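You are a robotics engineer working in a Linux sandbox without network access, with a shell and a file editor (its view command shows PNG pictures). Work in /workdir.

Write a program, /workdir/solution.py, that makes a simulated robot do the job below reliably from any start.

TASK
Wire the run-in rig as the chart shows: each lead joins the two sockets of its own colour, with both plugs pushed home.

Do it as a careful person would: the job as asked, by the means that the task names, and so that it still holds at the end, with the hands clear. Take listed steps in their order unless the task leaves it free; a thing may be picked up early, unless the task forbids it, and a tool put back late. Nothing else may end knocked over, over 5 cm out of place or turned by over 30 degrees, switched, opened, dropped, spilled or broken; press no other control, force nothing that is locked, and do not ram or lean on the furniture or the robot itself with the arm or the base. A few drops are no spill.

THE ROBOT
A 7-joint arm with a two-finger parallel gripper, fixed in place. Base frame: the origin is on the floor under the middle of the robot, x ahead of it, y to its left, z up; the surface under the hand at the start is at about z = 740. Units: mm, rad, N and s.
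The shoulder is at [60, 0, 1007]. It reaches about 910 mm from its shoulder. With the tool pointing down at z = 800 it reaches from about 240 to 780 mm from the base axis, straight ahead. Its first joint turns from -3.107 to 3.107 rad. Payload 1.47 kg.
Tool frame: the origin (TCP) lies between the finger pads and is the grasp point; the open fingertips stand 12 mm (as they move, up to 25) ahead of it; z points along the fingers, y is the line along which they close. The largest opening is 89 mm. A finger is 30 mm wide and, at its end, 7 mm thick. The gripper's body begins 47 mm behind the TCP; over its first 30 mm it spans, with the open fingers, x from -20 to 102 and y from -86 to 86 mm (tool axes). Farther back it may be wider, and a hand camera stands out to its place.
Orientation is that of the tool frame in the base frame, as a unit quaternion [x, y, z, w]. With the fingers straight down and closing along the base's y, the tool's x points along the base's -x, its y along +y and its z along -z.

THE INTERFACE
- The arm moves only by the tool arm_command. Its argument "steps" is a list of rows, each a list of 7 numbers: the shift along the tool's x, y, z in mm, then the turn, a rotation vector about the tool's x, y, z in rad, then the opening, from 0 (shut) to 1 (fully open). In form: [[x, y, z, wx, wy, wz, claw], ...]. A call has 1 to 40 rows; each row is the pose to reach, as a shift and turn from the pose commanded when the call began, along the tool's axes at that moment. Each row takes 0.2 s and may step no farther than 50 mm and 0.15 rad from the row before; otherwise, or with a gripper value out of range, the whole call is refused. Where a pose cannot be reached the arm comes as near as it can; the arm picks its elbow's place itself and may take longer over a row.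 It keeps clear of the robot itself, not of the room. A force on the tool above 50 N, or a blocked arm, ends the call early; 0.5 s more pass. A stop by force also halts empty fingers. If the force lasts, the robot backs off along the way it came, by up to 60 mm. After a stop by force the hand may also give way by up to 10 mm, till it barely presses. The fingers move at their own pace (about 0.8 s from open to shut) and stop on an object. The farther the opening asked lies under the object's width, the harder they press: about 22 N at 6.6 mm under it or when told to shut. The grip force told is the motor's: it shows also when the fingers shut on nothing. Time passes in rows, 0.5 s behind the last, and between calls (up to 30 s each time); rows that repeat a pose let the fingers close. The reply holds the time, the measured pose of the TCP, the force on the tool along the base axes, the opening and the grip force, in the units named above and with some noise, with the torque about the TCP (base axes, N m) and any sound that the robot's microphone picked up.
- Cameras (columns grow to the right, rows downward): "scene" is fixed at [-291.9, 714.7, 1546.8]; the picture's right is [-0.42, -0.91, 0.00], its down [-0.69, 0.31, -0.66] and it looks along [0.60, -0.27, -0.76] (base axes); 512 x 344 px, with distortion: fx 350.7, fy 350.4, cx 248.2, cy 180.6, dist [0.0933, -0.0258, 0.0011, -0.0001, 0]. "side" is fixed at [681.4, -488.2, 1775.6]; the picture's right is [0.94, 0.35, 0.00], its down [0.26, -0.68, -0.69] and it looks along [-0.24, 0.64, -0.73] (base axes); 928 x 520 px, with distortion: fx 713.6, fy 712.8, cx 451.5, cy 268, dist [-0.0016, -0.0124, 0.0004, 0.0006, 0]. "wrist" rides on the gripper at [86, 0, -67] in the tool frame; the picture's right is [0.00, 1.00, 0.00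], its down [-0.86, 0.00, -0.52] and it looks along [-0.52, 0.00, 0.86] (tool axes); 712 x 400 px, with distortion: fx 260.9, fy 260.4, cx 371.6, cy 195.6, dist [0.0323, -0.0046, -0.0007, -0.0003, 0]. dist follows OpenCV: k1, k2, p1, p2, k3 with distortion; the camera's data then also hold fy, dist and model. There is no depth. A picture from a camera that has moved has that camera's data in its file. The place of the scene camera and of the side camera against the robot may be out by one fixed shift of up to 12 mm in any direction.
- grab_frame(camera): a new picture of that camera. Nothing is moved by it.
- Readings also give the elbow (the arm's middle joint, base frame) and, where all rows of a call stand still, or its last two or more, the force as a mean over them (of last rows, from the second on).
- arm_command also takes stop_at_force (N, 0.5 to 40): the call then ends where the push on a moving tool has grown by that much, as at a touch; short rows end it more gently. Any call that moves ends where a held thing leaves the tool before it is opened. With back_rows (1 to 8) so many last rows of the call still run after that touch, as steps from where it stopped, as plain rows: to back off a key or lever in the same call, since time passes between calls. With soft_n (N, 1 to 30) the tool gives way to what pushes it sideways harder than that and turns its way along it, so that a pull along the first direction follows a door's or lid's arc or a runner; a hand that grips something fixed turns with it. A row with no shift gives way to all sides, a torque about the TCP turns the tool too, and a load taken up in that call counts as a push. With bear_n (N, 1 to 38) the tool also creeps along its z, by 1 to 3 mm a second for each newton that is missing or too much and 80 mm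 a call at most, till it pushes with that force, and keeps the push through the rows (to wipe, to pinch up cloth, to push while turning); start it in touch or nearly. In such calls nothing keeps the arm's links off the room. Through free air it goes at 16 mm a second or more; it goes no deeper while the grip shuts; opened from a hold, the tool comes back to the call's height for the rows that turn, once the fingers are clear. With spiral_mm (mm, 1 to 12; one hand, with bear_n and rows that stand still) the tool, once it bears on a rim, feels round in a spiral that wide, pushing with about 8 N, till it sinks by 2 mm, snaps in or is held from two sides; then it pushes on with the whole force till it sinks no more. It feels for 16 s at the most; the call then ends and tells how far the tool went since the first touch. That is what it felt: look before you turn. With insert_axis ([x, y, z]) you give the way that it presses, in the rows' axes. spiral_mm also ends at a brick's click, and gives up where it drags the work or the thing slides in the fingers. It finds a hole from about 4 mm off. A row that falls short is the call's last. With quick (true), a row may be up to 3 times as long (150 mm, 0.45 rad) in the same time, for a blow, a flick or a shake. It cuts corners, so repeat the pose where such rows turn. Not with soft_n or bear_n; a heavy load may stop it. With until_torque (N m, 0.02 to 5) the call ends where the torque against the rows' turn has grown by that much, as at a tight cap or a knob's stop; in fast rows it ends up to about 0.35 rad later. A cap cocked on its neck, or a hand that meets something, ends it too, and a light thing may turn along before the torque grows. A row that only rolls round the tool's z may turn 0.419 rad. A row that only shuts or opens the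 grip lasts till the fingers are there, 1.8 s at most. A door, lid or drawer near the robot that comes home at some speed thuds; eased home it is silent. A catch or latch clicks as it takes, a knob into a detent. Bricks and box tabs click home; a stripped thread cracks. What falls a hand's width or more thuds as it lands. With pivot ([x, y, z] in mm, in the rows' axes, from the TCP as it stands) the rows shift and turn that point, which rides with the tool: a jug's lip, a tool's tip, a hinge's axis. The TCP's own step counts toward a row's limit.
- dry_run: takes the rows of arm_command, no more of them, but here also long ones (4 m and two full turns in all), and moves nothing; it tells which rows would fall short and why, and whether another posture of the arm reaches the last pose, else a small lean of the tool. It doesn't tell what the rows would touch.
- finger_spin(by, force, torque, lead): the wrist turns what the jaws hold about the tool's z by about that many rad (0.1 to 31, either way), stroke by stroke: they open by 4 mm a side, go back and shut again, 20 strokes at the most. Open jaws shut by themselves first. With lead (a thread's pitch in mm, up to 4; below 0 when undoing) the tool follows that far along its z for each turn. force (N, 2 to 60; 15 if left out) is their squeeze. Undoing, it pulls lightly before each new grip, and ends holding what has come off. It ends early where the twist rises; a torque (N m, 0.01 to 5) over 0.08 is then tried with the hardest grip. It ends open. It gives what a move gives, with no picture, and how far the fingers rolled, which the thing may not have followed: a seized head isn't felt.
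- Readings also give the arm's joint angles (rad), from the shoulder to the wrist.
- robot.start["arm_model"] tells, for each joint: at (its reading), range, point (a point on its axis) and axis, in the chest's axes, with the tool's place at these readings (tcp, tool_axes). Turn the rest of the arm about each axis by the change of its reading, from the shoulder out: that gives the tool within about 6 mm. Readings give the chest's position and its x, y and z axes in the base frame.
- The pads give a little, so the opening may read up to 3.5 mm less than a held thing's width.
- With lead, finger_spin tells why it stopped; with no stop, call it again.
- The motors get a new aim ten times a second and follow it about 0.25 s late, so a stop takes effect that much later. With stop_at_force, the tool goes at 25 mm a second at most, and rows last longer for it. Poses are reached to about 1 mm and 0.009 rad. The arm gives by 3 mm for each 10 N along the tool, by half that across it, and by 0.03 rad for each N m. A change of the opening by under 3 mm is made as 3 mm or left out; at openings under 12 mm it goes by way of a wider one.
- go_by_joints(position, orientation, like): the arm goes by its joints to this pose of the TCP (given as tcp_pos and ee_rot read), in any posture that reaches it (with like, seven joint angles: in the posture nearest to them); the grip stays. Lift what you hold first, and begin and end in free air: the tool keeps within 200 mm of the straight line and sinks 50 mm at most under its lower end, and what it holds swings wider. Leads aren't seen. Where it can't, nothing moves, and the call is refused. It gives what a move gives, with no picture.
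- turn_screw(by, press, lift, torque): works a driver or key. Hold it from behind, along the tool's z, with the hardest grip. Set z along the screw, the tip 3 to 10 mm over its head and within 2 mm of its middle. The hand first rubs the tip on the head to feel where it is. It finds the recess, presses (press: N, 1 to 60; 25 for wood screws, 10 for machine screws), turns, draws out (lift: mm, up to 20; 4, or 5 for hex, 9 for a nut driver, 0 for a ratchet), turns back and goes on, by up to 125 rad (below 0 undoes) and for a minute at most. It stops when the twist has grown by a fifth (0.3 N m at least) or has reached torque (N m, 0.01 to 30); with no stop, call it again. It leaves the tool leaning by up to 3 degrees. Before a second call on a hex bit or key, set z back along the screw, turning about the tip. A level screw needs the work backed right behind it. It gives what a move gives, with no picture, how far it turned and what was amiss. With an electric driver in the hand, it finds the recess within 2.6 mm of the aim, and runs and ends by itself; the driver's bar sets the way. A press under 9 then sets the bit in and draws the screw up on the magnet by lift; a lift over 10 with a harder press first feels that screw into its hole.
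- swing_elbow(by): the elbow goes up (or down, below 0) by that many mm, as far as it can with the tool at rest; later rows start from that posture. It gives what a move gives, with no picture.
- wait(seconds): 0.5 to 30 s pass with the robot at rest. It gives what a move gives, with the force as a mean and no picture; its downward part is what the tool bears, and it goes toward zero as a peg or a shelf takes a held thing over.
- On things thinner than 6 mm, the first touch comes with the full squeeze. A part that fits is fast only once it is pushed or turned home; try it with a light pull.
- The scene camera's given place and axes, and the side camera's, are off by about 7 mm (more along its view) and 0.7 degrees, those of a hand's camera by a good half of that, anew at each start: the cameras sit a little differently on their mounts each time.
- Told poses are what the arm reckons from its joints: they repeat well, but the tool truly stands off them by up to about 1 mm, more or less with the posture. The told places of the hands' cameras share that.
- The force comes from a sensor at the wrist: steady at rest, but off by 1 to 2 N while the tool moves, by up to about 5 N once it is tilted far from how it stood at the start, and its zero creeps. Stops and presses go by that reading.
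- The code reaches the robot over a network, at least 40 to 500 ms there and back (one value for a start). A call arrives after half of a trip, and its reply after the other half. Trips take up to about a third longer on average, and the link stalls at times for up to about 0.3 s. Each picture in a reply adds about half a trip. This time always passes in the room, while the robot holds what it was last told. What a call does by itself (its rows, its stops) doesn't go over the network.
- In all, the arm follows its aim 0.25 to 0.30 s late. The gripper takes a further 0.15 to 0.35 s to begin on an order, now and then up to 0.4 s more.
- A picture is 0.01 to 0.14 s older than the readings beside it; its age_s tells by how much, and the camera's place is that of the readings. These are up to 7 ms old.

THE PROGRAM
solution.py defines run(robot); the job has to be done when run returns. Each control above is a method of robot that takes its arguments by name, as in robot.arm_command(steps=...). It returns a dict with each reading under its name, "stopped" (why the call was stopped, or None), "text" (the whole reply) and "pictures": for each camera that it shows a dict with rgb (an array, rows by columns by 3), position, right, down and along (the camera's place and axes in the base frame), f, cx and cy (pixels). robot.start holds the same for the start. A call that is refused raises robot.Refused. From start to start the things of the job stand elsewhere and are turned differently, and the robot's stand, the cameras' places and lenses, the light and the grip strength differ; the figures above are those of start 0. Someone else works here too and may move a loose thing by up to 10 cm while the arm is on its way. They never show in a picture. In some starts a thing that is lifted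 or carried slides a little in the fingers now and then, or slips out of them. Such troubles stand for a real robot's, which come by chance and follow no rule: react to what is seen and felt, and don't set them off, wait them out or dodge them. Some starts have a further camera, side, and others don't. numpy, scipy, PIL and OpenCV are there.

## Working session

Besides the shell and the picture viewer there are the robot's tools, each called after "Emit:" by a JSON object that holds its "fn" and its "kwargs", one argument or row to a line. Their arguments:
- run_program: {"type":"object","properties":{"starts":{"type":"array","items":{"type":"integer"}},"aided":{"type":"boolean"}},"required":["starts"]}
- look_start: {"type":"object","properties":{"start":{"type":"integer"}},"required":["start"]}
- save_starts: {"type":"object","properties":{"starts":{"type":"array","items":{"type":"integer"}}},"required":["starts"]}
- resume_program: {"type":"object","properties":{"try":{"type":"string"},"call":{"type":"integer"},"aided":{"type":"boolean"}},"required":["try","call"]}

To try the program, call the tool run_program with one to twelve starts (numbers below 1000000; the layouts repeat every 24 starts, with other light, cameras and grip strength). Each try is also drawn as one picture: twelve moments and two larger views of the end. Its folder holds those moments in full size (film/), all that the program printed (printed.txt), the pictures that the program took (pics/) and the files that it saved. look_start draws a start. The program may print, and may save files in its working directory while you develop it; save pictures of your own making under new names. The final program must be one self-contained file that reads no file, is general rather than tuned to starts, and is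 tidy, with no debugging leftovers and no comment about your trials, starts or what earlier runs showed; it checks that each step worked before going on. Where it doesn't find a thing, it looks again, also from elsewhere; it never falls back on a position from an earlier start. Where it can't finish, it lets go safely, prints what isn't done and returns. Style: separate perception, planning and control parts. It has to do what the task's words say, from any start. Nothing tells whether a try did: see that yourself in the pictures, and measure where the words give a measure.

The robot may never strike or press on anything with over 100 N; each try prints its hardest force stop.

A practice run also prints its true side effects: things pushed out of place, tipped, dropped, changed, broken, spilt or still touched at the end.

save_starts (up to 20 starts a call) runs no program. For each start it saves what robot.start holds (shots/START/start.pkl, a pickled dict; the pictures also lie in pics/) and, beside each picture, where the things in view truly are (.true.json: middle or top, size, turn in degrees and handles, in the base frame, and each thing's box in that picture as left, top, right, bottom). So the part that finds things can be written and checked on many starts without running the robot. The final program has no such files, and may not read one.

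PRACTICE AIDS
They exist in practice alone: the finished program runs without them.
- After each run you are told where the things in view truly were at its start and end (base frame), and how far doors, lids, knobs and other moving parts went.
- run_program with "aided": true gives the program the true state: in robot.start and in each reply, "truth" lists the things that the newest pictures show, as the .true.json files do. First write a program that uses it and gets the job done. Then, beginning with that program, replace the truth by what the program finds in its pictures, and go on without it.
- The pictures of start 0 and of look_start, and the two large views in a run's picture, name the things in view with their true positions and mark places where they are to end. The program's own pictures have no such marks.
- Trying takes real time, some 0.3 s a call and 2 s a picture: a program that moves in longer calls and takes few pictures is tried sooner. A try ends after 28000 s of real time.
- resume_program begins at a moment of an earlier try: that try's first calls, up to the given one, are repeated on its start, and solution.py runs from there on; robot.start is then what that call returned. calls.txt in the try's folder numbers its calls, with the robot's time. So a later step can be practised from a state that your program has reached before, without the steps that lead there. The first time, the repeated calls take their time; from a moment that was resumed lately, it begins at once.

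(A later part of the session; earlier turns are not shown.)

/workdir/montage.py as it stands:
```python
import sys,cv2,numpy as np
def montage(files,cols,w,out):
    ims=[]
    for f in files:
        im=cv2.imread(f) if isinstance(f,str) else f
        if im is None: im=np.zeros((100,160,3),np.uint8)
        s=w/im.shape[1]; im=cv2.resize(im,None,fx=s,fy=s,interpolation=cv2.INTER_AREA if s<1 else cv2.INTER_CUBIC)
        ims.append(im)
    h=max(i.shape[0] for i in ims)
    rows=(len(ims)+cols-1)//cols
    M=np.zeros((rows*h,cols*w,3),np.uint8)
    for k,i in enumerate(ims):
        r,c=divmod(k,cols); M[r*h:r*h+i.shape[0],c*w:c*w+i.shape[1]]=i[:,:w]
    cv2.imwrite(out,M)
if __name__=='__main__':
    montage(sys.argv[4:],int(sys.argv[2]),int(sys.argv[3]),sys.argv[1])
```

```bash
cd /workdir && sed -n 420,570p parts/p1_see.py && cat parts/p2_plan.py
```

```text
        half_width = (thickness[rows, columns] - 0.5) * size
        likely = ((half_width > 3.8) & (half_width < 16) & (size < 2.2) & (rig.clearance(places) > 0)
                  & (local[:, 0] > -340) & (local[:, 0] < 160) & (np.abs(local[:, 1]) < 720))
        tried = []
        for k in sorted(np.nonzero(likely)[0], key=lambda k: abs(half_width[k] - 7)):
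            if len(tried) >= 8 or any(np.linalg.norm(places[k] - other) < 20 for other in tried):
                continue
            tried.append(places[k])
            pose, score = best_plug_at(view, colour, places[k], ignore, np.radians(np.arange(0, 360, 12)))
            if 0.3 < score < 0.9 or colour == "yellow":
                about = pose.heading + np.radians([168, 180, 192])
                pose, score = max((pose, score), best_plug_at(view, colour, places[k], ignore, about), key=lambda f: f[1])
            twin = any(p.colour == colour and np.linalg.norm(p.pose.p - pose.p) < 12 for p in plugs)
            whole = view.shows(pose.to_base([[PIN_TIP, 0, 0], [BOOT_END, 0, 0]]), 3).all()
            if score > 0.5 and whole and not twin:
                plugs.append(Plug(colour, pose, score, view, ignore))
    return plugs


def trace_cord(plug, bench_z):
    """Poses, 10 mm apart, along the cord behind a plug as far as it can be followed on the bench."""
    image = plug.view.maps[plug.colour] * ~plug.ignore
    pose = plug.pose.nudged([BOOT_END, 0, 0, 0, 0, 0]).at_height(bench_z + CORD_RADIUS + 1)
    poses = []
    for _ in range(10):
        headings = pose.heading + np.radians(np.arange(-32, 33, 4))
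        rays = np.array([pose.p - np.outer(np.arange(4, 17, 3), level(heading)) for heading in headings])
        support = (plug.view.sample(rays, image) * plug.view.shows(rays)).mean(1)
        if support.max() < 0.5:
            break
        heading = np.average(headings, weights=ramp(support, 0.8 * support.max(), support.max()))
        pose = Pose.lying(pose.p - 10 * level(heading), heading)
        poses.append(pose)
    return poses


def find_pin(view, plug):
    """Where a held plug's pin shows, in the frame in which the plug is thought to lie.

    Returns the shift of its tip along and across that frame, and by how much it looks too long; None if it is not seen.
    """
    along, across = np.arange(BODY_FRONT - 4, PIN_TIP + 14, 0.2), np.arange(-7, 7.01, 0.2)
    r, g, b = (view.sample(plug.to_base(grid(along, across, [0]))) / view.bench_colour).T
    brass = (r + 0.5 * g - 1.5 * b).reshape(len(along), len(across))
    offsets = np.arange(-2, 2.01, 0.1)
    middles = ramp(np.abs(across - offsets[:, None]), 2.0, 1.0)
    flanks = [ramp(np.abs(across - offsets[:, None] - side), 1.0, 0.5) for side in (-4, 4)]
    middle, *sides = (brass @ (mask / mask.sum(1, keepdims=True)).T for mask in [middles] + flanks)
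    contrast = middle - np.maximum(*sides)
    usual = along > BODY_FRONT + 6
    column = np.argmax(np.maximum(contrast[usual], 0).sum(0))
    profile = ndimage.uniform_filter1d(contrast[:, column], 5)
    peak = np.argmax(ndimage.uniform_filter1d(profile, 35))
    labels, _ = ndimage.label(profile > 0.5 * profile[peak])
    shown = along[labels == labels[peak]]
    if profile[peak] < 0.08 or shown[-1] > along[-3]:
        return None
    slope = np.divide(*np.abs(plug.to_local(view.camera.p) - [PIN_TIP, 0, 0])[[0, 2]])
    tip = shown[-1] - PIN_RADIUS * (np.hypot(1, slope) - 1)
    return tip - PIN_TIP, offsets[column], tip - shown[0] - (PIN_LENGTH - BODY_HALF * slope)


def seat_gap(view, rig, socket):
    """How far the plug in a socket stands out from home; None if no plug shows there."""
    colour, seat = SOCKETS[socket][0], rig.seat(socket)
    gaps = np.arange(-3, PIN_LENGTH, 0.1)
    body = view.sample(seat.to_base(grid(np.arange(-17, -6), (-3, 0, 3), [BODY_HALF])), view.maps[colour])
    if body.mean() < 0.6:
        return None

    def edge(points, positions):
        """The position of the sharpest change of colour along rows of points."""
        colours = view.sample(points.reshape(len(positions), -1, 3)).mean(1)
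        change = np.linalg.norm(ndimage.gaussian_filter1d(colours, 7, 0, order=1, mode="nearest"), axis=1)
        return positions[np.argmax(change)]

    lifts = np.arange(-2.5, 2.6, 0.1)
    rim = np.array([[BODY_FRONT, DISC_RADIUS * np.sin(a), DISC_RADIUS * np.cos(a)] for a in np.linspace(-0.4, 0.4, 7)])
    seat = seat.shifted(edge(seat.to_base(rim + lifts[:, None, None] * UP), lifts) * UP)
    slope = np.divide(*np.abs(seat.to_local(view.camera.p) - [BODY_FRONT, 0, 0])[[0, 2]])
    gaps = gaps[gaps > (BODY_HALF + 2.5 - DISC_RADIUS) * slope]
    return edge(seat.to_base(grid(BODY_FRONT - gaps, np.arange(-4, 4.1), [BODY_HALF])), gaps)


class Bench:
    """What is known of the rig and the leads."""

    def __init__(self):
        self.rig, self.mount, self.colour = None, np.zeros(6), None
        self.seated, self.loose, self.phantoms, self.views = set(), [], [], []

    def view_of(self, picture, tool, opening):
        view = View(picture, tool, opening, self.mount)
        view.segment(bench_colour_in(view) if self.colour is None else self.colour)
        return view

    def open_sockets(self, colour):
        return [k for k, (name, _) in enumerate(SOCKETS) if name == colour and k not in self.seated]

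    def loose_of(self, colour):
        return [plug for plug in self.loose if plug.colour == colour]

    def unseen_colours(self):
        return [colour for colour in COLOURS if len(self.loose_of(colour)) < len(self.open_sockets(colour))]

    def update(self, view, colours=COLOURS):
        """Merges the loose plugs of a view into the known ones and returns those just seen."""
        colours = [colour for colour in colours if self.open_sockets(colour)]
        ignore = beyond_bench_work(view, self.rig, self.seated)
        self.views = [(view, ignore)] + self.views[:7]
        found = find_plugs(view, self.rig, colours, ignore)
        for new in found:
            new.trust *= 0.7 ** sum(np.linalg.norm(new.pose.p - place) < 15 for place in self.phantoms)
        for colour in colours:
            plugs = [new for new in found if new.colour == colour]
            for old in self.loose_of(colour):
                self.loose.remove(old)
                same = [new for new in plugs if np.linalg.norm(new.pose.p - old.pose.p) < 25]
                ends = old.pose.to_base([[PIN_TIP, 0, 0], [0, 0, 0], [BOOT_END, 0, 0]])
                in_sight = view.shows(ends, 5).all() and view.sample(ends, ignore).max() < 0.1
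                sharp = np.linalg.norm(old.pose.p - view.camera.p) / view.focal[0] < max(1.3 * old.pixel_size, 0.9)
                if same and (sharp or same[0].trust > old.trust):
                    continue
                old.trust *= 0.6 if in_sight and sharp else 1.0
                plugs = [plug for plug in plugs if plug not in same] + [old]
            plugs = sorted((plug for plug in plugs if plug.trust > 0.3), key=lambda plug: -plug.trust)
            self.loose += plugs[:len(self.open_sockets(colour))]
        return [plug for plug in found if plug in self.loose]

    def forget(self, plug):
        if plug in self.loose:
            self.loose.remove(plug)

    def disturb(self, colour):
        """Notes that a lead has been handled, so that its other plug may lie elsewhere."""
        for plug in self.loose_of(colour):
            plug.trust *= 0.75

    def clutter(self, points, own_colour):
        """For points on the bench: how much the newest view of each shows another lead or the bench's edge."""
        values = np.full(points.shape[:-1], np.nan)
        for view, ignore in self.views:
            fresh = np.isnan(values) & view.shows(points) & (view.sample(points, ignore) < 0.1)
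            values[fresh] = other_colours(view, points[fresh], own_colour)
        return np.nan_to_num(values, nan=0.4)


def other_colours(view, points, own_colour):
    return np.max([view.sample(points, view.maps[name]) for name in COLOURS if name != own_colour], 0)




# ======================================================================== planning

GRIP_OPENING = 26.0
USUAL_SETBACK = 8.0      # of the TCP behind the middle of a plug
HOVER_HEIGHT = 70.0      # of the hand over a grip, where it looks at the plug
CARRY_HEIGHT = 100.0     # of the TCP over the bench
TURN_HEIGHT = 200.0      # of the TCP over the bench, where the wrist may turn right round
LANE = -95.0             # the hand travels at least this far in front of the face
STAND_OFF = 24.0         # of the pin from the face, where plug and hole are both in sight

# Places to look from, in the rig's frame: TCP, then heading, lean and roll in degrees.
CALIBRATION_STATIONS = (((-155, 20, 310), (0, 0, 0)), ((-110, 220, 160), (0, 0, -20)), ((-95, 120, 120), (-30, 0, 0)),
                        ((-85, 0, 160), (0, 20, 0)), ((-120, -200, 160), (-10, 0, 15)))
SEARCH_STATIONS = tuple(((x, y, z), (y / 30, 0, 0)) for x, z in ((-75, 140), (-170, 150)) for y in range(-390, 391, 130))


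class Kinematics:
    """Joint angles for poses of the tool, from the told model of the arm."""

    def __init__(self, start):
        model = start["arm_model"]
        chest = Pose(start["chest position"], np.transpose(start["chest axes"]))
        self.rest = np.array(model["at"], float)
        self.points = chest.to_base(model["point"])
        self.axes = np.array([unit(chest.R @ axis) for axis in model["axis"]])
        self.tool = chest * Pose(model["tcp"], np.transpose(model["tool_axes"]))
        self.shoulder = self.points[0]
        self.low, self.high = np.transpose(model["range"]) + np.array([[0.06], [-0.06]])
        self.low[2:5], self.high[2], self.high[4] = (-1.3, 0.75, -1.1), 1.3, 1.1

    def forward(self, joints):
        pose = Pose(np.zeros(3), np.eye(3))
        for point, axis, angle in zip(self.points, self.axes, joints - self.rest):
            rotation = turn(axis * angle)
            pose = pose * Pose(point - rotation @ point, rotation)
        return pose * self.tool

    def distance(self, place):
        return float(np.linalg.norm((place - self.shoulder)[:2]))

    def postures(self, pose):
        """The joint angles that reach a pose with the elbow up: two sets near the stop of the wrist's roll."""
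        def errors(joints):
            return np.r_[self.forward(joints).step_to(pose) * [1, 1, 1, 300, 300, 300], joints[2], joints[4]]

        azimuth = heading_of(pose.p - self.shoulder)
        roll = wrap(azimuth - pose.heading)
        postures = []
        for last in {roll, roll - 2 * np.pi * np.sign(roll)} if abs(roll) > 2.3 else {roll}:
            guess = np.clip([azimuth, 0.4, 0, 1.8, 0, 1.0, last], self.low + 0.01, self.high - 0.01)
            fit = least_squares(errors, guess, bounds=(self.low, self.high), max_nfev=30, ftol=1e-3)
            if np.linalg.norm(fit.fun[:6]) < 0.5:
                postures.append(fit.x)
        return postures

    @staticmethod
    def connected(first, second):
        """Whether the hand gets from one posture to the other by the shorter turn."""
        return abs((second - first) @ [1, 0, 1, 0, 0, 0, -1]) < 2.6

    def effort(self, posture, present):
        return 0.5 * posture[2] ** 2 + (0 if self.connected(present, posture) else 0.5)

    def best_posture(self, pose, present, direct=False):
        """The easiest posture for a pose, or None; with direct, only one that needs no full turn of the wrist."""
        postures = [posture for posture in self.postures(pose) if not direct or self.connected(present, posture)]
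        return min(postures, key=lambda posture: self.effort(posture, present), default=None)


@functools.lru_cache(maxsize=None)
def hand_points(opening):
    return np.concatenate([grid(*(np.linspace(low, high, 3) for low, high in box)) for box in hand_boxes(opening)])


def hand_clearance(tool, opening, spheres):
    """The least distance of the hand from spheres, given as rows of centre and radius."""
    if not len(spheres):
        return np.inf
    local = tool.to_local(spheres[:, :3])
    return min(np.min(box_distance(local, box) - spheres[:, 3]) for box in hand_boxes(opening))


def plug_spheres(poses):
    along = np.array([[x, 0, 0] for x in (-28, -21, -13, -3, 7, 16, 22, 28)], float)
    radii = [3.3, 4.7, 7, 7, 7, 2, 2, 2]
    return np.array([np.c_[pose.to_base(along), radii] for pose in poses]).reshape(-1, 4)


def hanging_cord_spheres(seats):
    """Where the cords of seated plugs may hang."""
    along = np.array([[-40, 0, -1], [-55, 0, -5], [-70, 0, -12], [-85, 0, -22], [-100, 0, -32]], float)
    return np.array([np.c_[seat.to_base(along), [4, 7, 10, 12, 12]] for seat in seats]).reshape(-1, 4)


class Grip:
    """A way to take hold of a plug or of its cord."""

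    def __init__(self, plug, spot, opening, gap, cost, part):
        self.plug, self.spot, self.opening, self.gap, self.cost, self.part = plug, spot, opening, gap, cost, part

    def tool(self, bench_z, lean=0.0):
        """The pose of the hand that has its fingertips on the spot, a gap over the bench."""
        tool = tool_pose(np.zeros(3), self.spot.heading, lean)
        tips = np.r_[self.spot.p[:2], bench_z + self.gap + 15 * np.sin(lean)]
        return tool.shifted(tips - finger_reach(self.opening) * tool.R[:, 2])


class Pick:
    """A grip with the hand's pose and posture for it, and whether the plug can go straight to its socket."""

    def __init__(self, grip, tool, posture, direct, cost):
        self.grip, self.tool, self.posture, self.direct, self.cost = grip, tool, posture, direct, cost


class Planner:
    """Chooses what to do next, and how, from what is known of the bench."""

    def __init__(self, kinematics, bench):
        self.kinematics, self.bench = kinematics, bench
        self.failed_grips, self.failed_sockets = [], []

    def station(self, place, angles, joints):
        """A pose to look from, given in the rig's frame and turned a little if the arm gets there more easily so."""
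        rig, kinematics, options = self.bench.rig, self.kinematics, []
        heading, lean, roll = np.radians(angles)
        for swing in (0, -0.2, 0.2, -0.45, 0.45):
            pose = tool_pose(rig.frame.to_base(place), rig.heading + heading + swing, lean, roll)
            options += [(abs(swing) + kinematics.effort(posture, joints), pose) for posture in kinematics.postures(pose)]
        return min(options, key=lambda option: option[0])[1] if options else None

    def in_lane(self, pose, height):
        """The pose drawn back to the lane in front of the rig, at a height over the bench."""
        rig = self.bench.rig
        ahead = max(rig.frame.to_local(pose.p)[0] - LANE, 0)
        return pose.shifted(-ahead * rig.inward).at_height(rig.bench_z + height)

    def clears_rig(self, tool, opening, margin=2.0):
        return self.bench.rig.clearance(tool.to_base(hand_points(round(opening)))).min() > margin

    def blocking(self, tool, opening, sockets):
        """The cost of having the hand here while these sockets are taken."""
        seats = [self.bench.rig.seat(socket) for socket in sockets]
        return (20 * ramp(hand_clearance(tool, opening, plug_spheres(seats)), 3, 1)
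                + 1.5 * ramp(hand_clearance(tool, opening, hanging_cord_spheres(seats)), 3, -8))

    def spots_on(self, plug):
        """Where the fingers may close: the spot, its cost and the part, on which a plug can go in as it is held."""
        lying = Pose.lying(plug.pose.p, plug.pose.heading)
        spots = [(lying.nudged([-setback, 0, 0, 0, 0, 0]), cost, part) for setback, cost, part in
                 ((USUAL_SETBACK, 0, "body"), (15, 0.7, "body"), (23, 4, "end"), (-5, 4, "end"))]
        spots += [(pose, 6 + 0.2 * k, "cord") for k, pose in enumerate(trace_cord(plug, self.bench.rig.bench_z)[1::2])]
        return spots + [(spot.nudged([0, 0, 0, 0, 0, np.pi]), cost + 5, "cord" if part == "cord" else "end")
                        for spot, cost, part in spots]

    def grips_for(self, plug):
        """The grips that keep clear of the rig and of other plugs, the cheapest first."""
        bench, bench_z = self.bench, self.bench.rig.bench_z
        neighbours = plug_spheres([other.pose for other in bench.loose if other is not plug])
        grips = []
        for (spot, cost, part), opening in itertools.product(self.spots_on(plug), (GRIP_OPENING, 19.0)):
            sides = np.outer([-1, 1], np.arange(9, opening / 2 + 9, 2)).ravel()
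            beside, across = (spot.at_height(bench_z + z).to_base(grid(np.arange(-16, 17, 2), y, [0]))
                              for y, z in ((sides, CORD_RADIUS), ([-2, 2], 2 * BODY_HALF if part != "cord" else 4)))
            beside, across = (ramp(np.sort(other_colours(plug.view, points, plug.colour)
                                           * (plug.view.sample(points, plug.ignore) < 0.1))[-3], 0.3, 0.7)
                              for points in (beside, across))
            shallow = beside > 0.5 and part != "cord"
            grip = Grip(plug, spot, opening, 5.3 if shallow else 0.8 if part == "cord" else 1.5, cost, part)
            tool = grip.tool(bench_z)
            grip.cost += (0.4 * (opening < GRIP_OPENING) + (1.2 if shallow else 4 * beside) + 6 * across
                          + 10 * ramp(hand_clearance(tool, opening, neighbours), 1.5, -1)
                          + self.blocking(tool, opening, bench.seated)
                          + 3 * sum(spot.near(other, 6, 0.3) for other in self.failed_grips))
            if self.clears_rig(tool, opening):
                grips.append(grip)
        return sorted(grips, key=lambda grip: grip.cost)

    def pairing_cost(self, plug, socket):
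        """The cost of a lead's first plug going to this socket: a crossed loop, or the other plug dragged along."""
        rig, cost = self.bench.rig, 0.0
        for twin in (other for other in self.bench.loose_of(plug.colour) if other is not plug):
            rest = rig.holes[sum(rig.sockets_of(plug.colour)) - socket]
            crossed = (plug.pose.p - twin.pose.p) @ rig.left * ((rig.holes[socket] - rest) @ rig.left) < 0
            cost += 2 * crossed + max(np.linalg.norm(twin.pose.p - rig.holes[socket]) - CORD_LENGTH, 0) / 80
        return cost

    def next_move(self, hand):
        """The plug and socket that begin the order in which the plugs are least in each other's way, or None."""
        bench, rig = self.bench, self.bench.rig
        plugs, now = [], []
        for plug in bench.loose:
            grips = self.grips_for(plug)
            if grips and grips[0].cost < 20:
                plugs.append(plug)
                now.append(grips[0].cost + 3 * (1 - plug.trust) + np.linalg.norm(plug.pose.p - hand) / 700
                           + max(self.kinematics.distance(plug.pose.p) - 715, 0) / 20
                           + 0.5 * (len(bench.open_sockets(plug.colour)) - 1))
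        tools = [Grip(plug, *self.spots_on(plug)[0][:1], GRIP_OPENING, 1.5, 0, "body").tool(rig.bench_z) for plug in plugs]
        blocked = [[min(self.blocking(tool, GRIP_OPENING, [k]), 8) for k in range(len(SOCKETS))] for tool in tools]
        pairing = {(n, k): self.pairing_cost(plug, k) for n, plug in enumerate(plugs) for k in bench.open_sockets(plug.colour)}

        def options(left, taken):
            for (n, k), pair in pairing.items():
                if n in left and k not in taken:
                    first = all(SOCKETS[other][0] != plugs[n].colour for other in taken)
                    yield pair * first + sum(blocked[n][other] for other in taken) + rest(left - {n}, taken | {k}), n, k

        @functools.lru_cache(maxsize=None)
        def rest(left, taken):
            return min((cost for cost, _, _ in options(left, taken)), default=0.0)

        moves = [(cost + now[n] + 2 * self.failed_sockets.count(k), n, k)
                 for cost, n, k in options(frozenset(range(len(plugs))), frozenset())]
        return (plugs[min(moves)[1]], min(moves)[2]) if moves else None

    def plan_pick(self, plug, socket, joints):
        """The best way to pick up a plug that is bound for a socket; None if there is none."""
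        rig, kinematics, best = self.bench.rig, self.kinematics, None
        at_socket = kinematics.postures(tool_pose(rig.seat(socket).p + 20 * UP, rig.heading))
        for grip in self.grips_for(plug):
            if grip.cost >= (20 if best is None else best.cost):
                break
            for lean in np.radians([0, 5, 12, 22]):
                tool = grip.tool(rig.bench_z, lean)
                postures = kinematics.postures(tool) if self.clears_rig(tool, grip.opening) else []
                for posture in postures:
                    onward = [other for other in at_socket if kinematics.connected(posture, other)]
                    direct = bool(onward) and grip.part == "body" and lean < 0.1
                    cost = grip.cost + 4 * lean + kinematics.effort(posture, joints)
                    cost += kinematics.effort(onward[0], posture) if direct else 3.5 * (grip.part == "body")
                    if best is None or cost < best.cost:
                        best = Pick(grip, tool, posture, direct, cost)
                if postures:
                    break
        return best

    def plan_set_down(self, colour, tool, held, joints):
        """The hand's pose that lays what it holds on a free spot, from where it is easily picked up again.

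        held is the pose, in the tool frame, of the plug or of the bit of cord.
        """
        bench, rig = self.bench, self.bench.rig
        here = rig.frame.to_local(tool.p)
        anchors = [rig.seat(k).p for k in rig.sockets_of(colour) if k in bench.seated]
        area = grid(np.arange(-36, 37, 4), np.arange(-24, 25, 4), [0])
        spots = []
        for x, y, heading in grid((-110, -145, -180), np.arange(-320, 321, 20), np.radians([0, -35, 35, -75, 75])):
            if abs(y - here[1]) < 260:
                spot = Pose.lying(rig.frame.to_base([x, y, (tool * held).p[2] * 0 + BODY_HALF]), rig.heading + heading)
                cost = (25 * bench.clutter(spot.to_base(area), colour).mean() + abs(heading) + abs(y - here[1]) / 200
                        + sum(max(np.linalg.norm(spot.p - anchor) - 190, 0) / 10 for anchor in anchors)
                        + max(self.kinematics.distance(spot.p) - 600, 0) / 30
                        + 3 * sum(np.linalg.norm(spot.p - other.p) < 30 for other in self.failed_grips))
                spots.append((cost, spot))
        targets = []
        for cost, spot in sorted(spots, key=lambda entry: entry[0])[:120]:
            target = spot * held.inverse()
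            neighbours = plug_spheres([other.pose for other in bench.loose])
            cost += self.blocking(target, GRIP_OPENING, bench.seated) + 5 * (hand_clearance(target, 40, neighbours) < 3)
            targets.append((cost, target))
        for _, target in sorted(targets, key=lambda entry: entry[0]):
            if self.clears_rig(target, GRIP_OPENING) and self.kinematics.best_posture(target, joints, True) is not None:
                return target
        return None
```

```bash
cd /workdir && cat parts/p3_do.py parts/p9_dev.py; cat rp.py
```

```text
# ======================================================================== control

class Setback(Exception):
    """A step did not work; the job goes on from a fresh look."""


class Arm:
    """Moves the hand and keeps its readings."""

    def __init__(self, robot):
        self.robot = robot
        self.kinematics = Kinematics(robot.start)
        self.note(robot.start)
        self.aim, self.claw = self.pose, min(self.opening / MAX_OPENING, 1.0)

    def note(self, reply):
        self.pose = Pose(reply["tcp_pos"], Rotation.from_quat(reply["ee_rot"]).as_matrix())
        self.joints = np.array(reply["joint angles"], float)
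        self.opening, self.force = reply["opening"], np.array(reply["contact_force"], float)

    def move(self, *waypoints, opening=None, rest=1, stride=45.0, guard=None, pushing=False):
        """Goes straight from waypoint to waypoint; False if it was stopped or fell short.

        guard is the growth of force that stops it; with pushing it need not arrive, and keeps up the push.
        """
        if opening is not None:
            self.claw = opening / MAX_OPENING
        path, last = [], self.aim
        for waypoint in waypoints:
            step = last.step_to(waypoint)
            count = int(np.ceil(max(np.linalg.norm(step[:3]) / stride, np.linalg.norm(step[3:]) / 0.13, 1)))
            path += [last.nudged(step * min(k / count, 1)) for k in range(1, count + rest + 1)]
            last = waypoint
        options = {} if guard is None else {"stop_at_force": guard}
        for first in range(0, len(path), 20):
            part = path[first:first + 20]
            reply = self.robot.arm_command(steps=[self.aim.step_to(pose).tolist() + [self.claw] for pose in part], **options)
            self.note(reply)
            self.aim = part[-1]
            if reply["stopped"] or not (pushing or self.aim.near(self.pose, 4, 0.05)):
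                self.aim = Pose(self.pose.p, self.aim.R) if self.aim.near(self.pose, np.inf, 0.015) else self.pose
                return False
            if not pushing:
                self.aim = Pose((self.aim.p + self.pose.p) / 2, self.aim.R)
        return True

    def set_fingers(self, opening):
        self.move(self.aim, opening=opening, rest=3, pushing=True)

    def relax(self):
        """Ends a push by aiming at where the hand is."""
        self.move(Pose(self.pose.p, self.aim.R), pushing=True)

    def go_by_joints(self, pose, posture):
        try:
            reply = self.robot.go_by_joints(position=pose.p.tolist(), like=posture.tolist(),
                                            orientation=Rotation.from_matrix(pose.R).as_quat().tolist())
        except self.robot.Refused:
            return False
        self.note(reply)
        arrived = self.pose.near(pose, 4, 0.05)
        self.aim = pose if arrived else self.pose
        return arrived

    def picture(self):
        return self.robot.grab_frame(camera="wrist")["pictures"]["wrist"]


class Wiring:
    """The job, step by step, each step checked before the next."""

    MOST_MOVES = 45

    def __init__(self, robot):
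        self.arm, self.bench = Arm(robot), Bench()
        self.kinematics = self.arm.kinematics
        self.planner = Planner(self.kinematics, self.bench)
        self.first_view = self.bench.view_of(robot.start["pictures"]["wrist"], self.arm.pose, self.arm.opening)
        self.searched = []

    # ---------------------------------------------------------------- getting about and looking

    def look(self):
        return self.bench.view_of(self.arm.picture(), self.arm.pose, self.arm.opening)

    def travel(self, pose, opening, posture=None):
        """Takes the empty hand to a pose over the bench, turning the wrist right round if it must."""
        arm, planner = self.arm, self.planner
        posture = self.kinematics.best_posture(pose, arm.joints) if posture is None else posture
        if posture is None or not planner.clears_rig(pose, opening):
            return False
        height = max(arm.aim.p[2] - self.bench.rig.bench_z, CARRY_HEIGHT)
        if self.kinematics.connected(arm.joints, posture):
            way = [pose]
            between = [arm.aim.nudged(arm.aim.step_to(pose) * share) for share in np.linspace(0.1, 0.9, 9)]
            if not all(planner.clears_rig(step, opening, 6) for step in between):
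                way = [planner.in_lane(arm.aim, height), planner.in_lane(pose, height), pose]
            if arm.move(*way, opening=opening):
                return True
        arm.move(planner.in_lane(arm.aim, max(height, TURN_HEIGHT)), opening=opening)
        return arm.go_by_joints(planner.in_lane(pose, TURN_HEIGHT), posture) and arm.move(pose)

    def look_from(self, place, angles):
        """A view from a place in the rig's frame; None if the hand cannot get there."""
        pose = self.planner.station(place, angles, self.arm.joints)
        return self.look() if pose is not None and self.travel(pose, MAX_OPENING) else None

    def find_rig(self):
        """Looks for the sockets from where the hand is, then from higher places all round."""
        arm, view = self.arm, self.first_view
        azimuth = heading_of(arm.pose.p - self.kinematics.shoulder)
        height = max(arm.pose.p[2], NOMINAL_BENCH_Z + 330)
        for swing in (0, 0.5, -0.5, 1.0, -1.0, 1.6, -1.6, None):
            self.bench.rig = find_rig(view)
            if self.bench.rig is not None or swing is None:
                break
            place = self.kinematics.shoulder + 400 * level(azimuth + swing)
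            arm.move(arm.aim.at_height(height), tool_pose(place, azimuth + swing - 0.3).at_height(height), opening=MAX_OPENING)
            view = self.look()
        return self.bench.rig is not None

    def survey(self):
        """Calibrates the camera on the sockets from several places, and notes the plugs seen from there."""
        bench, views = self.bench, []
        for number, station in enumerate(CALIBRATION_STATIONS + SEARCH_STATIONS[1:6]):
            view = self.look_from(*station)
            if view is None:
                continue
            views.append(view)
            if len(views) == 1:
                bench.rig = find_rig(views[0]) or bench.rig
                bench.colour = bench_colour_in(views[0], bench.rig)
                views[0].segment(bench.colour)
            bench.rig, bench.mount, counts, error = calibrate(views, bench.rig, bench.mount, 12)
            if number >= len(CALIBRATION_STATIONS) - 1 and sum(count >= 3 for count in counts) >= 4 and error < 0.4:
                for view in views:
                    view.set_mount(bench.mount)
                    bench.update(view)
                return True
        return False

    def search(self, colours):
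        """Looks for plugs of these colours from the likeliest place not yet tried; False if none is left."""
        rig = self.bench.rig
        likely = np.mean([rig.holes[k] for k in rig.sockets_of(colours[0])], 0) - 80 * rig.inward
        likely = likely + 0.5 * ((likely - rig.frame.p) @ rig.left) * rig.left
        for station in sorted(SEARCH_STATIONS, key=lambda s: np.linalg.norm(rig.frame.to_base(s[0]) - likely)):
            if station not in self.searched:
                self.searched.append(station)
                view = self.look_from(*station)
                if view is not None:
                    self.bench.update(view)
                    return True
        return False

    # ---------------------------------------------------------------- handling a plug

    def approach(self, plug, socket):
        """Hovers over a plug until a look from there confirms the pick."""
        pick = self.planner.plan_pick(plug, socket, self.arm.joints)
        for _ in range(4):
            if pick is None:
                self.planner.failed_grips += [spot for spot, _, _ in self.planner.spots_on(plug)]
                raise Setback(f"no way to grip a {plug.colour} plug")
            if not self.travel(pick.tool.shifted(HOVER_HEIGHT * UP), pick.grip.opening, pick.posture):
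                self.planner.failed_grips.append(pick.grip.spot)
                raise Setback(f"could not get over a {plug.colour} plug")
            view, expected = self.look(), plug
            seen = self.bench.update(view, [plug.colour])
            plug = min(seen, key=lambda other: np.linalg.norm(other.pose.p - expected.pose.p), default=None)
            if plug is None or np.linalg.norm(plug.pose.p - expected.pose.p) > 60:
                self.bench.forget(expected)
                self.bench.phantoms.append(expected.pose.p)
                raise Setback(f"a {expected.colour} plug is not where it was seen")
            pick = self.planner.plan_pick(plug, socket, self.arm.joints)
            if (pick is not None and self.kinematics.connected(self.arm.joints, pick.posture)
                    and self.arm.pose.near(pick.tool.shifted(HOVER_HEIGHT * UP), 25, 0.3)):
                return pick
        self.planner.failed_grips.append(plug.pose)
        raise Setback(f"a {plug.colour} plug looks different each time")

    def grasp(self, pick):
        """Closes the fingers on a plug or its cord; returns the pose of what they hold in the tool frame."""
        arm, grip, plug = self.arm, pick.grip, pick.grip.plug
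        arm.move(pick.tool.shifted(HOVER_HEIGHT * UP), pick.tool.shifted(50 * UP), opening=grip.opening, rest=0)
        arm.move(pick.tool, guard=5, stride=8)
        self.bench.disturb(plug.colour)
        narrowest, widest = (0.6, 10.5) if grip.part == "cord" else (10.8, 14.6)
        if arm.pose.p[2] - pick.tool.p[2] + grip.gap < 7.5:
            arm.set_fingers(0)
            if narrowest < arm.opening < widest:
                self.bench.forget(plug)
                lying = Pose.lying(grip.spot.p, plug.pose.heading) if grip.part == "cord" else plug.pose
                centre = arm.pose.to_local(lying.at_height(self.bench.rig.bench_z + BODY_HALF).p) * [1, 0, 1]
                heading = pick.grip.spot.heading + np.pi * (abs(wrap(grip.spot.heading - plug.pose.heading)) > 2.4)
                return Pose(centre, pick.tool.R.T @ turn(heading * UP))
        self.planner.failed_grips.append(grip.spot)
        self.let_go(grip.opening)
        self.bench.update(self.look())
        raise Setback(f"missed a {plug.colour} plug")

    def let_go(self, opening=GRIP_OPENING - 2):
        """Opens the fingers and draws them straight up."""
        self.arm.set_fingers(opening)
        self.arm.move(self.arm.aim.at_height(max(self.arm.aim.p[2], self.bench.rig.bench_z + CARRY_HEIGHT + 15)))

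    def carry(self, *waypoints):
        """Moves what is held, gently enough to notice a cord that catches."""
        width = self.arm.opening
        arrived = self.arm.move(*waypoints, guard=7, rest=0)
        if self.arm.opening < 0.6 * width:
            self.let_go()
            self.bench.update(self.look())
            raise Setback("a plug slipped out of the fingers")
        return arrived

    def lift(self, held):
        """Draws the held plug clear of the face and of seated plugs, and up to the lane."""
        arm, rig = self.arm, self.bench.rig
        tip = rig.frame.to_local((arm.pose * held).to_base([PIN_TIP, 0, 0]))
        raised = arm.aim.shifted(16 * UP - 4 * rig.inward)
        drawn = raised.shifted(-np.clip(tip[0] + 46, 0, 50) * rig.inward)
        return self.carry(raised, drawn, drawn.at_height(rig.bench_z + CARRY_HEIGHT), self.planner.in_lane(drawn, CARRY_HEIGHT))

    def set_down(self, colour, held, nearby=False):
        """Lays the held plug on a free spot, or with nearby where the hand is, and looks at it there."""
        arm, rig = self.arm, self.bench.rig
        target = None if nearby else self.planner.plan_set_down(colour, arm.pose, held, arm.joints)
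        if target is None or not self.carry(target.at_height(rig.bench_z + CARRY_HEIGHT)):
            self.carry(self.planner.in_lane(arm.aim, arm.aim.p[2] - rig.bench_z))
            target = arm.aim
        lowest = target.to_base(hand_points(round(arm.opening)))[:, 2].min()
        arm.move(target.shifted((rig.bench_z + 2 - lowest) * UP), guard=4, rest=0)
        self.let_go()
        self.bench.update(self.look())

    # ---------------------------------------------------------------- plugging in

    def line_up(self, socket, held, hole):
        """Looks at plug and hole from the stand-off; returns the held pose, the hole and the camera's place."""
        arm, rig = self.arm, self.bench.rig
        view = self.look()
        held, score = find_held_plug(view, rig, socket, held)
        seen = find_hole(view, rig.holes[socket], rig)
        return held, score, hole if seen is None else seen, view.tool.to_local(view.camera.p)

    def tool_for(self, held, hole, depth):
        """The hand's pose that holds a plug square to the face, with its tip this deep in the hole."""
        rig = self.bench.rig
        return Pose(hole + (depth - PIN_TIP) * rig.inward, rig.frame.R) * held.inverse()

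    def depth_of(self, held, hole):
        return float(((self.arm.pose * held).to_base([PIN_TIP, 0, 0]) - hole) @ self.bench.rig.inward)

    def push_home(self, held, hole):
        """Pushes a plug whose pin is in the hole until it bears on the face; False if it stays short."""
        for _ in range(2):
            self.arm.move(self.tool_for(held, hole, PIN_LENGTH + 8), stride=3, rest=2, guard=30, pushing=True)
            depth = self.depth_of(held, hole)
            self.arm.relax()
            if depth > PIN_LENGTH - 2.5:
                return True
        return False

    def insert(self, socket, held):
        """Brings the held plug to its socket and pushes it home; returns the held pose and whether it went in."""
        arm, rig, hole = self.arm, self.bench.rig, self.bench.rig.holes[socket]
        before = self.tool_for(held, hole, -STAND_OFF)
        if not self.carry(before.at_height(rig.bench_z + CARRY_HEIGHT), before):
            return held, False
        for sideways, upward in ((0, 0), (0, 0), (1.3, 0), (-1.3, 0), (0, 1.6), (0, -1.6)):
            held, score, hole, camera = self.line_up(socket, held, hole)
            home = self.tool_for(held, hole, PIN_LENGTH)
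            if score < 0.4 or not self.planner.clears_rig(home, arm.opening, -1) or home.R[2, 2] > -0.95:
                break
            aim = hole + sideways * rig.left + upward * UP
            self.carry(self.tool_for(held, aim, -4))
            arm.move(self.tool_for(held, aim, 6), stride=1.5, guard=11, pushing=True)
            pressed = arm.force @ rig.inward < -6
            if self.depth_of(held, hole) > 3.8 and not pressed:
                self.push_home(held, hole)
                return held, True
            tip = held.to_base([PIN_TIP, 0, 0])
            sight = unit(tip - camera)
            held = held.shifted(sight * np.clip(-(self.depth_of(held, hole) - 0.4) / ((arm.pose.R @ sight) @ rig.inward), -6, 6))
            arm.move(self.tool_for(held, aim, -4), pushing=True)
            self.carry(self.tool_for(held, hole, -STAND_OFF))
        return held, False

    def check_seat(self, socket, view):
        """Pushes again on a plug that a view shows standing out; notes whether the socket is done."""
        arm, rig = self.arm, self.bench.rig
        gap = seat_gap(view, rig, socket)
        for _ in range(2):
            if gap is None or gap < 2.2:
                break
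            plug = rig.seat(socket).shifted(-gap * rig.inward)
            tool = tool_pose(plug.p - (USUAL_SETBACK + 1) * rig.inward + 20 * UP, rig.heading)
            if self.travel(tool.at_height(rig.bench_z + CARRY_HEIGHT + 15), GRIP_OPENING - 2) and arm.move(tool, guard=5):
                arm.set_fingers(0)
                self.push_home(arm.pose.inverse() * plug, rig.holes[socket])
            self.let_go()
            gap = seat_gap(self.look(), rig, socket)
        if gap is None:
            self.bench.seated.discard(socket)
        else:
            self.bench.seated.add(socket)
        self.gaps[socket] = gap

    def wire(self, plug, socket):
        """Takes one plug to its socket, or else to a spot from which that is easier."""
        pick = self.approach(plug, socket)
        held = self.grasp(pick)
        if not self.lift(held):
            self.planner.failed_grips.append(pick.grip.spot)
            return self.set_down(plug.colour, held, nearby=True)
        if not pick.direct:
            return self.set_down(plug.colour, held)
        held, inserted = self.insert(socket, held)
        if not inserted:
            self.planner.failed_sockets.append(socket)
            self.carry(self.planner.in_lane(self.arm.aim, CARRY_HEIGHT))
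            return self.set_down(plug.colour, held)
        self.let_go()
        view = self.look()
        self.check_seat(socket, view)
        self.bench.update(view)
        self.searched = []

    def inspect(self):
        """Looks at every seated plug once more, from the front; True if none has come out."""
        rig, count = self.bench.rig, len(self.bench.seated)
        for group in ((7, 8, 9), (4, 5, 6), (2, 3), (0, 1)):
            place = rig.frame.to_local(rig.holes[list(group)].mean(0)) * [0, 1, 0] + [-35, 0, CARRY_HEIGHT + 25]
            view = self.look_from(place, (0, 0, 0))
            for socket in self.bench.seated.intersection(group) if view is not None else ():
                self.check_seat(socket, view)
        return len(self.bench.seated) == count

    def do(self):
        """Does the job; returns what is left undone."""
        bench = self.bench
        self.gaps = {}
        if not (self.find_rig() and self.survey()):
            return ["the rig's sockets were not found, so no lead is plugged in"]
        for _ in range(self.MOST_MOVES):
            while bench.unseen_colours() and len(self.searched) < 2 and self.search(bench.unseen_colours()):
                pass
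            move = self.planner.next_move(self.arm.pose.p)
            while move is None and bench.unseen_colours() and self.search(bench.unseen_colours()):
                move = self.planner.next_move(self.arm.pose.p)
            if move is None:
                if self.inspect():
                    break
                continue
            try:
                self.wire(*move)
            except Setback as setback:
                print("Trying again:", setback)
        self.arm.move(self.planner.in_lane(self.arm.aim, TURN_HEIGHT))
        return [f"{colour} socket {k + 1} of 10 has " + ("no plug" if k not in bench.seated else "a plug that is not home")
                for k, (colour, _) in enumerate(SOCKETS) if k not in bench.seated or self.gaps[k] >= 2.2]


def run(robot):
    undone = Wiring(robot).do()
    print("Not done: " + "; ".join(undone) if undone else "All ten plugs are home.")


# ---- development wrapper (not part of the final program)
import pickle, time, traceback
np.set_printoptions(precision=1, suppress=True, linewidth=200)
LIMIT = 650
_LOG = []
_T = [0.0]
_W = [None]
def say(*a): print('%6.1f' % _T[0], *a, flush=True)
class Recorder:
    def __init__(s, robot):
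        s.r, s.start, s.Refused = robot, robot.start, robot.Refused
        _LOG.append(('start', None, dict(robot.start, pictures={k: dict(p, rgb=None) for k, p in robot.start['pictures'].items()}))); s.n = 0; s.truth = robot.start.get('truth')
    def __getattr__(s, name):
        def call(**kw):
            if _T[0] - s.start['t'] > LIMIT: raise TimeoutError('watchdog')
            try: r = getattr(s.r, name)(**kw)
            except s.Refused as e:
                _LOG.append((name, kw, str(e))); say('REFUSED', name, e); raise
            _T[0] = r.get('t', _T[0])
            q = dict(r)
            if q.get('pictures'):
                s.n += 1
                q['pictures'] = {k: dict(p, rgb=None) for k, p in q['pictures'].items()}
                say('   picture', s.n, 'call', len(_LOG))
            _LOG.append((name, kw, q))
            if r.get('stopped'): say('   STOP call', len(_LOG) - 1, ('force' if 'as much as was asked' in r['stopped'] else r['stopped'][:150]), r.get('contact_force'), r.get('opening'))
            if name == 'go_by_joints': say('   by joints', r['joint angles'])
            if 'out of reach' in r['text']: say('   SHORT call', len(_LOG) - 1)
            for k in r:
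                if 'sound' in k or 'heard' in k: say('   SOUND', k, repr(r[k]))
            return r
        return call
def _loc(p):
    rig = _W[0].bench.rig
    return '%s h%.0f' % (rig.frame.to_local(p.p), np.degrees(wrap(p.heading - rig.heading)))
def _hook(owner, name, after):
    f = owner[name] if isinstance(owner, dict) else getattr(owner, name)
    def g(*a, **k):
        r = f(*a, **k); after(r, *a, **k); return r
    if isinstance(owner, dict): owner[name] = g
    else: setattr(owner, name, g)
G = globals()
_hook(G, 'calibrate', lambda r, *a: say('calibrate', r[1][:3], np.degrees(r[1][3:]), r[0].frame.p, r[2], round(r[3], 2)))
_hook(Bench, 'update', lambda r, b, *a: say('   loose', ' | '.join('%s%s %s %.2f' % ('*' * (p in r), p.colour[:3], _loc(p.pose), p.trust) for p in b.loose if p in r), '; kept', len(b.loose) - len(r)))
_hook(Planner, 'next_move', lambda r, *a: say('MOVE', r and (r[0].colour, _loc(r[0].pose), '%.2f' % r[0].trust, r[1])))
_hook(Planner, 'plan_pick', lambda r, *a: say('   pick', r and (r.grip.part, 'set %.0f' % -r.grip.plug.pose.to_local(r.grip.spot.p)[0], r.grip.opening, r.grip.gap, 'lean %.0f' % np.degrees(np.arccos(-r.tool.R[2, 2])), 'direct' if r.direct else 'STAGE', '%.1f %.1f' % (r.grip.cost, r.cost), str(r.posture))))
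_hook(Planner, 'plan_set_down', lambda r, *a: say('   set down', r and _loc(r)))
_hook(Wiring, 'grasp', lambda r, w, *a: say('   grasp', r.p, w.arm.opening))
_hook(G, 'find_held_plug', lambda r, v, rig, k, h: say('   held', h.step_to(r[0])[:3], np.degrees(h.step_to(r[0])[3:]), '%.2f' % r[1]))
_hook(G, 'find_hole', lambda r, v, g, rig: say('   hole', None if r is None else rig.frame.R.T @ (r - g)))
_hook(Wiring, 'depth_of', lambda r, w, held, hole: say('   depth', w.bench.rig.frame.R.T @ ((w.arm.pose * held).to_base([PIN_TIP, 0, 0]) - hole), 'F', w.bench.rig.frame.R.T @ w.arm.force))
_hook(G, 'seat_gap', lambda r, v, rig, k: say('   gap', k, r if r is None else round(r, 1)))
_hook(Wiring, 'search', lambda r, w, c: say('search', c, r))
def run(robot):
    t0 = time.time(); rec = Recorder(robot)
    try:
        _W[0] = Wiring(rec); undone = _W[0].do()
        print("Not done: " + "; ".join(undone) if undone else "All ten plugs are home.")
    except Exception:
        traceback.print_exc(); print(traceback.format_exc())
    finally:
        if not getattr(robot, 'replay', False): pickle.dump(_LOG, open('log.pkl', 'wb'))
    say('real', round(time.time() - t0), 'pictures', rec.n)
"""Helpers to look at recorded runs."""
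import pickle,sys,re,glob
exec(''.join(open(f'/workdir/parts/{p}.py').read() for p in ('p0_head','p1_see','p2_plan','p3_do')))
from montage import montage
np.set_printoptions(precision=2,suppress=True,linewidth=200)
import json,os
class Run:
    def __init__(s,name):
        s.dir=glob.glob(f'/workdir/runs/{name}*')[0]; s.b=Bench()
        s.calls=[None]+sorted(int(os.path.basename(f).split('_')[0]) for f in glob.glob(s.dir+'/pics/*_wrist.png'))[1:]
        s.log=pickle.load(open(s.dir+'/log.pkl','rb')) if os.path.exists(s.dir+'/log.pkl') else None
    def pic(s,call):
        f=s.dir+'/pics/%03d_wrist'%call; return dict(json.load(open(f+'.json')),rgb=cv2.imread(f+'.png')[:,:,::-1])
    def view(s,k,opening=88.8):
        c=s.calls[k]; p=s.pic(c)
        if s.log:
            r=[r for n,kw,r in s.log[:c] if not isinstance(r,str) and 'tcp_pos' in r][-1]
            return s.b.view_of(p,Pose(r['tcp_pos'],Rotation.from_quat(r['ee_rot']).as_matrix()),r['opening'])
        d0=pickle.load(open('/workdir/shots/0/start.pkl','rb')); t0=Pose(d0['tcp_pos'],Rotation.from_quat(d0['ee_rot']).as_matrix())
        cam=t0.inverse()*View(d0['pictures']['wrist'],None,0,np.zeros(6)).told
        return s.b.view_of(p,View(p,None,0,np.zeros(6)).told*cam.inverse(),opening)
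    def cal(s,ks=range(1,6)):
        b=s.b; V=[]
        for k in ks:
            V.append(s.view(k))
            if len(V)==1:
                b.rig=find_rig(V[0]) or find_rig(b.view_of(s.pic(0),V[0].tool,88.8)); b.colour=bench_colour_in(V[0],b.rig); V[0].segment(b.colour)
            b.rig,b.mount,c,e=calibrate(V,b.rig,b.mount,12)
        return s
def bgr(v): return v.rgb[:,:,::-1].clip(0,255).astype(np.uint8).copy()
def zoom(v,centre,half,scale,poses=(),text='',img=None):
    u,w=np.round(centre).astype(int); hx,hy=half; u=np.clip(u,hx,v.shape[1]-hx); w=np.clip(w,hy,v.shape[0]-hy)
    im=bgr(v) if img is None else img
    c=cv2.resize(im[w-hy:w+hy,u-hx:u+hx],None,fx=scale,fy=scale,interpolation=cv2.INTER_CUBIC)
    for p in poses:
        for part in PLUG_PARTS: cv2.polylines(c,[cv2.convexHull(((v.project(p.to_base(part))-[u-hx,w-hy]+.5)*scale).astype(np.int32))],True,(255,255,255))
    cv2.putText(c,str(text),(3,16),0,.55,(255,0,255),2); return c
def sheet(run,ks,cols=3,w=530):
    ims=[]
    for k in ks:
        im=bgr(run.view(k)); cv2.putText(im,str(k),(8,28),0,1,(255,0,255),2); ims.append(im)
    montage(ims,cols,w,'/workdir/tmp/m.png')
```

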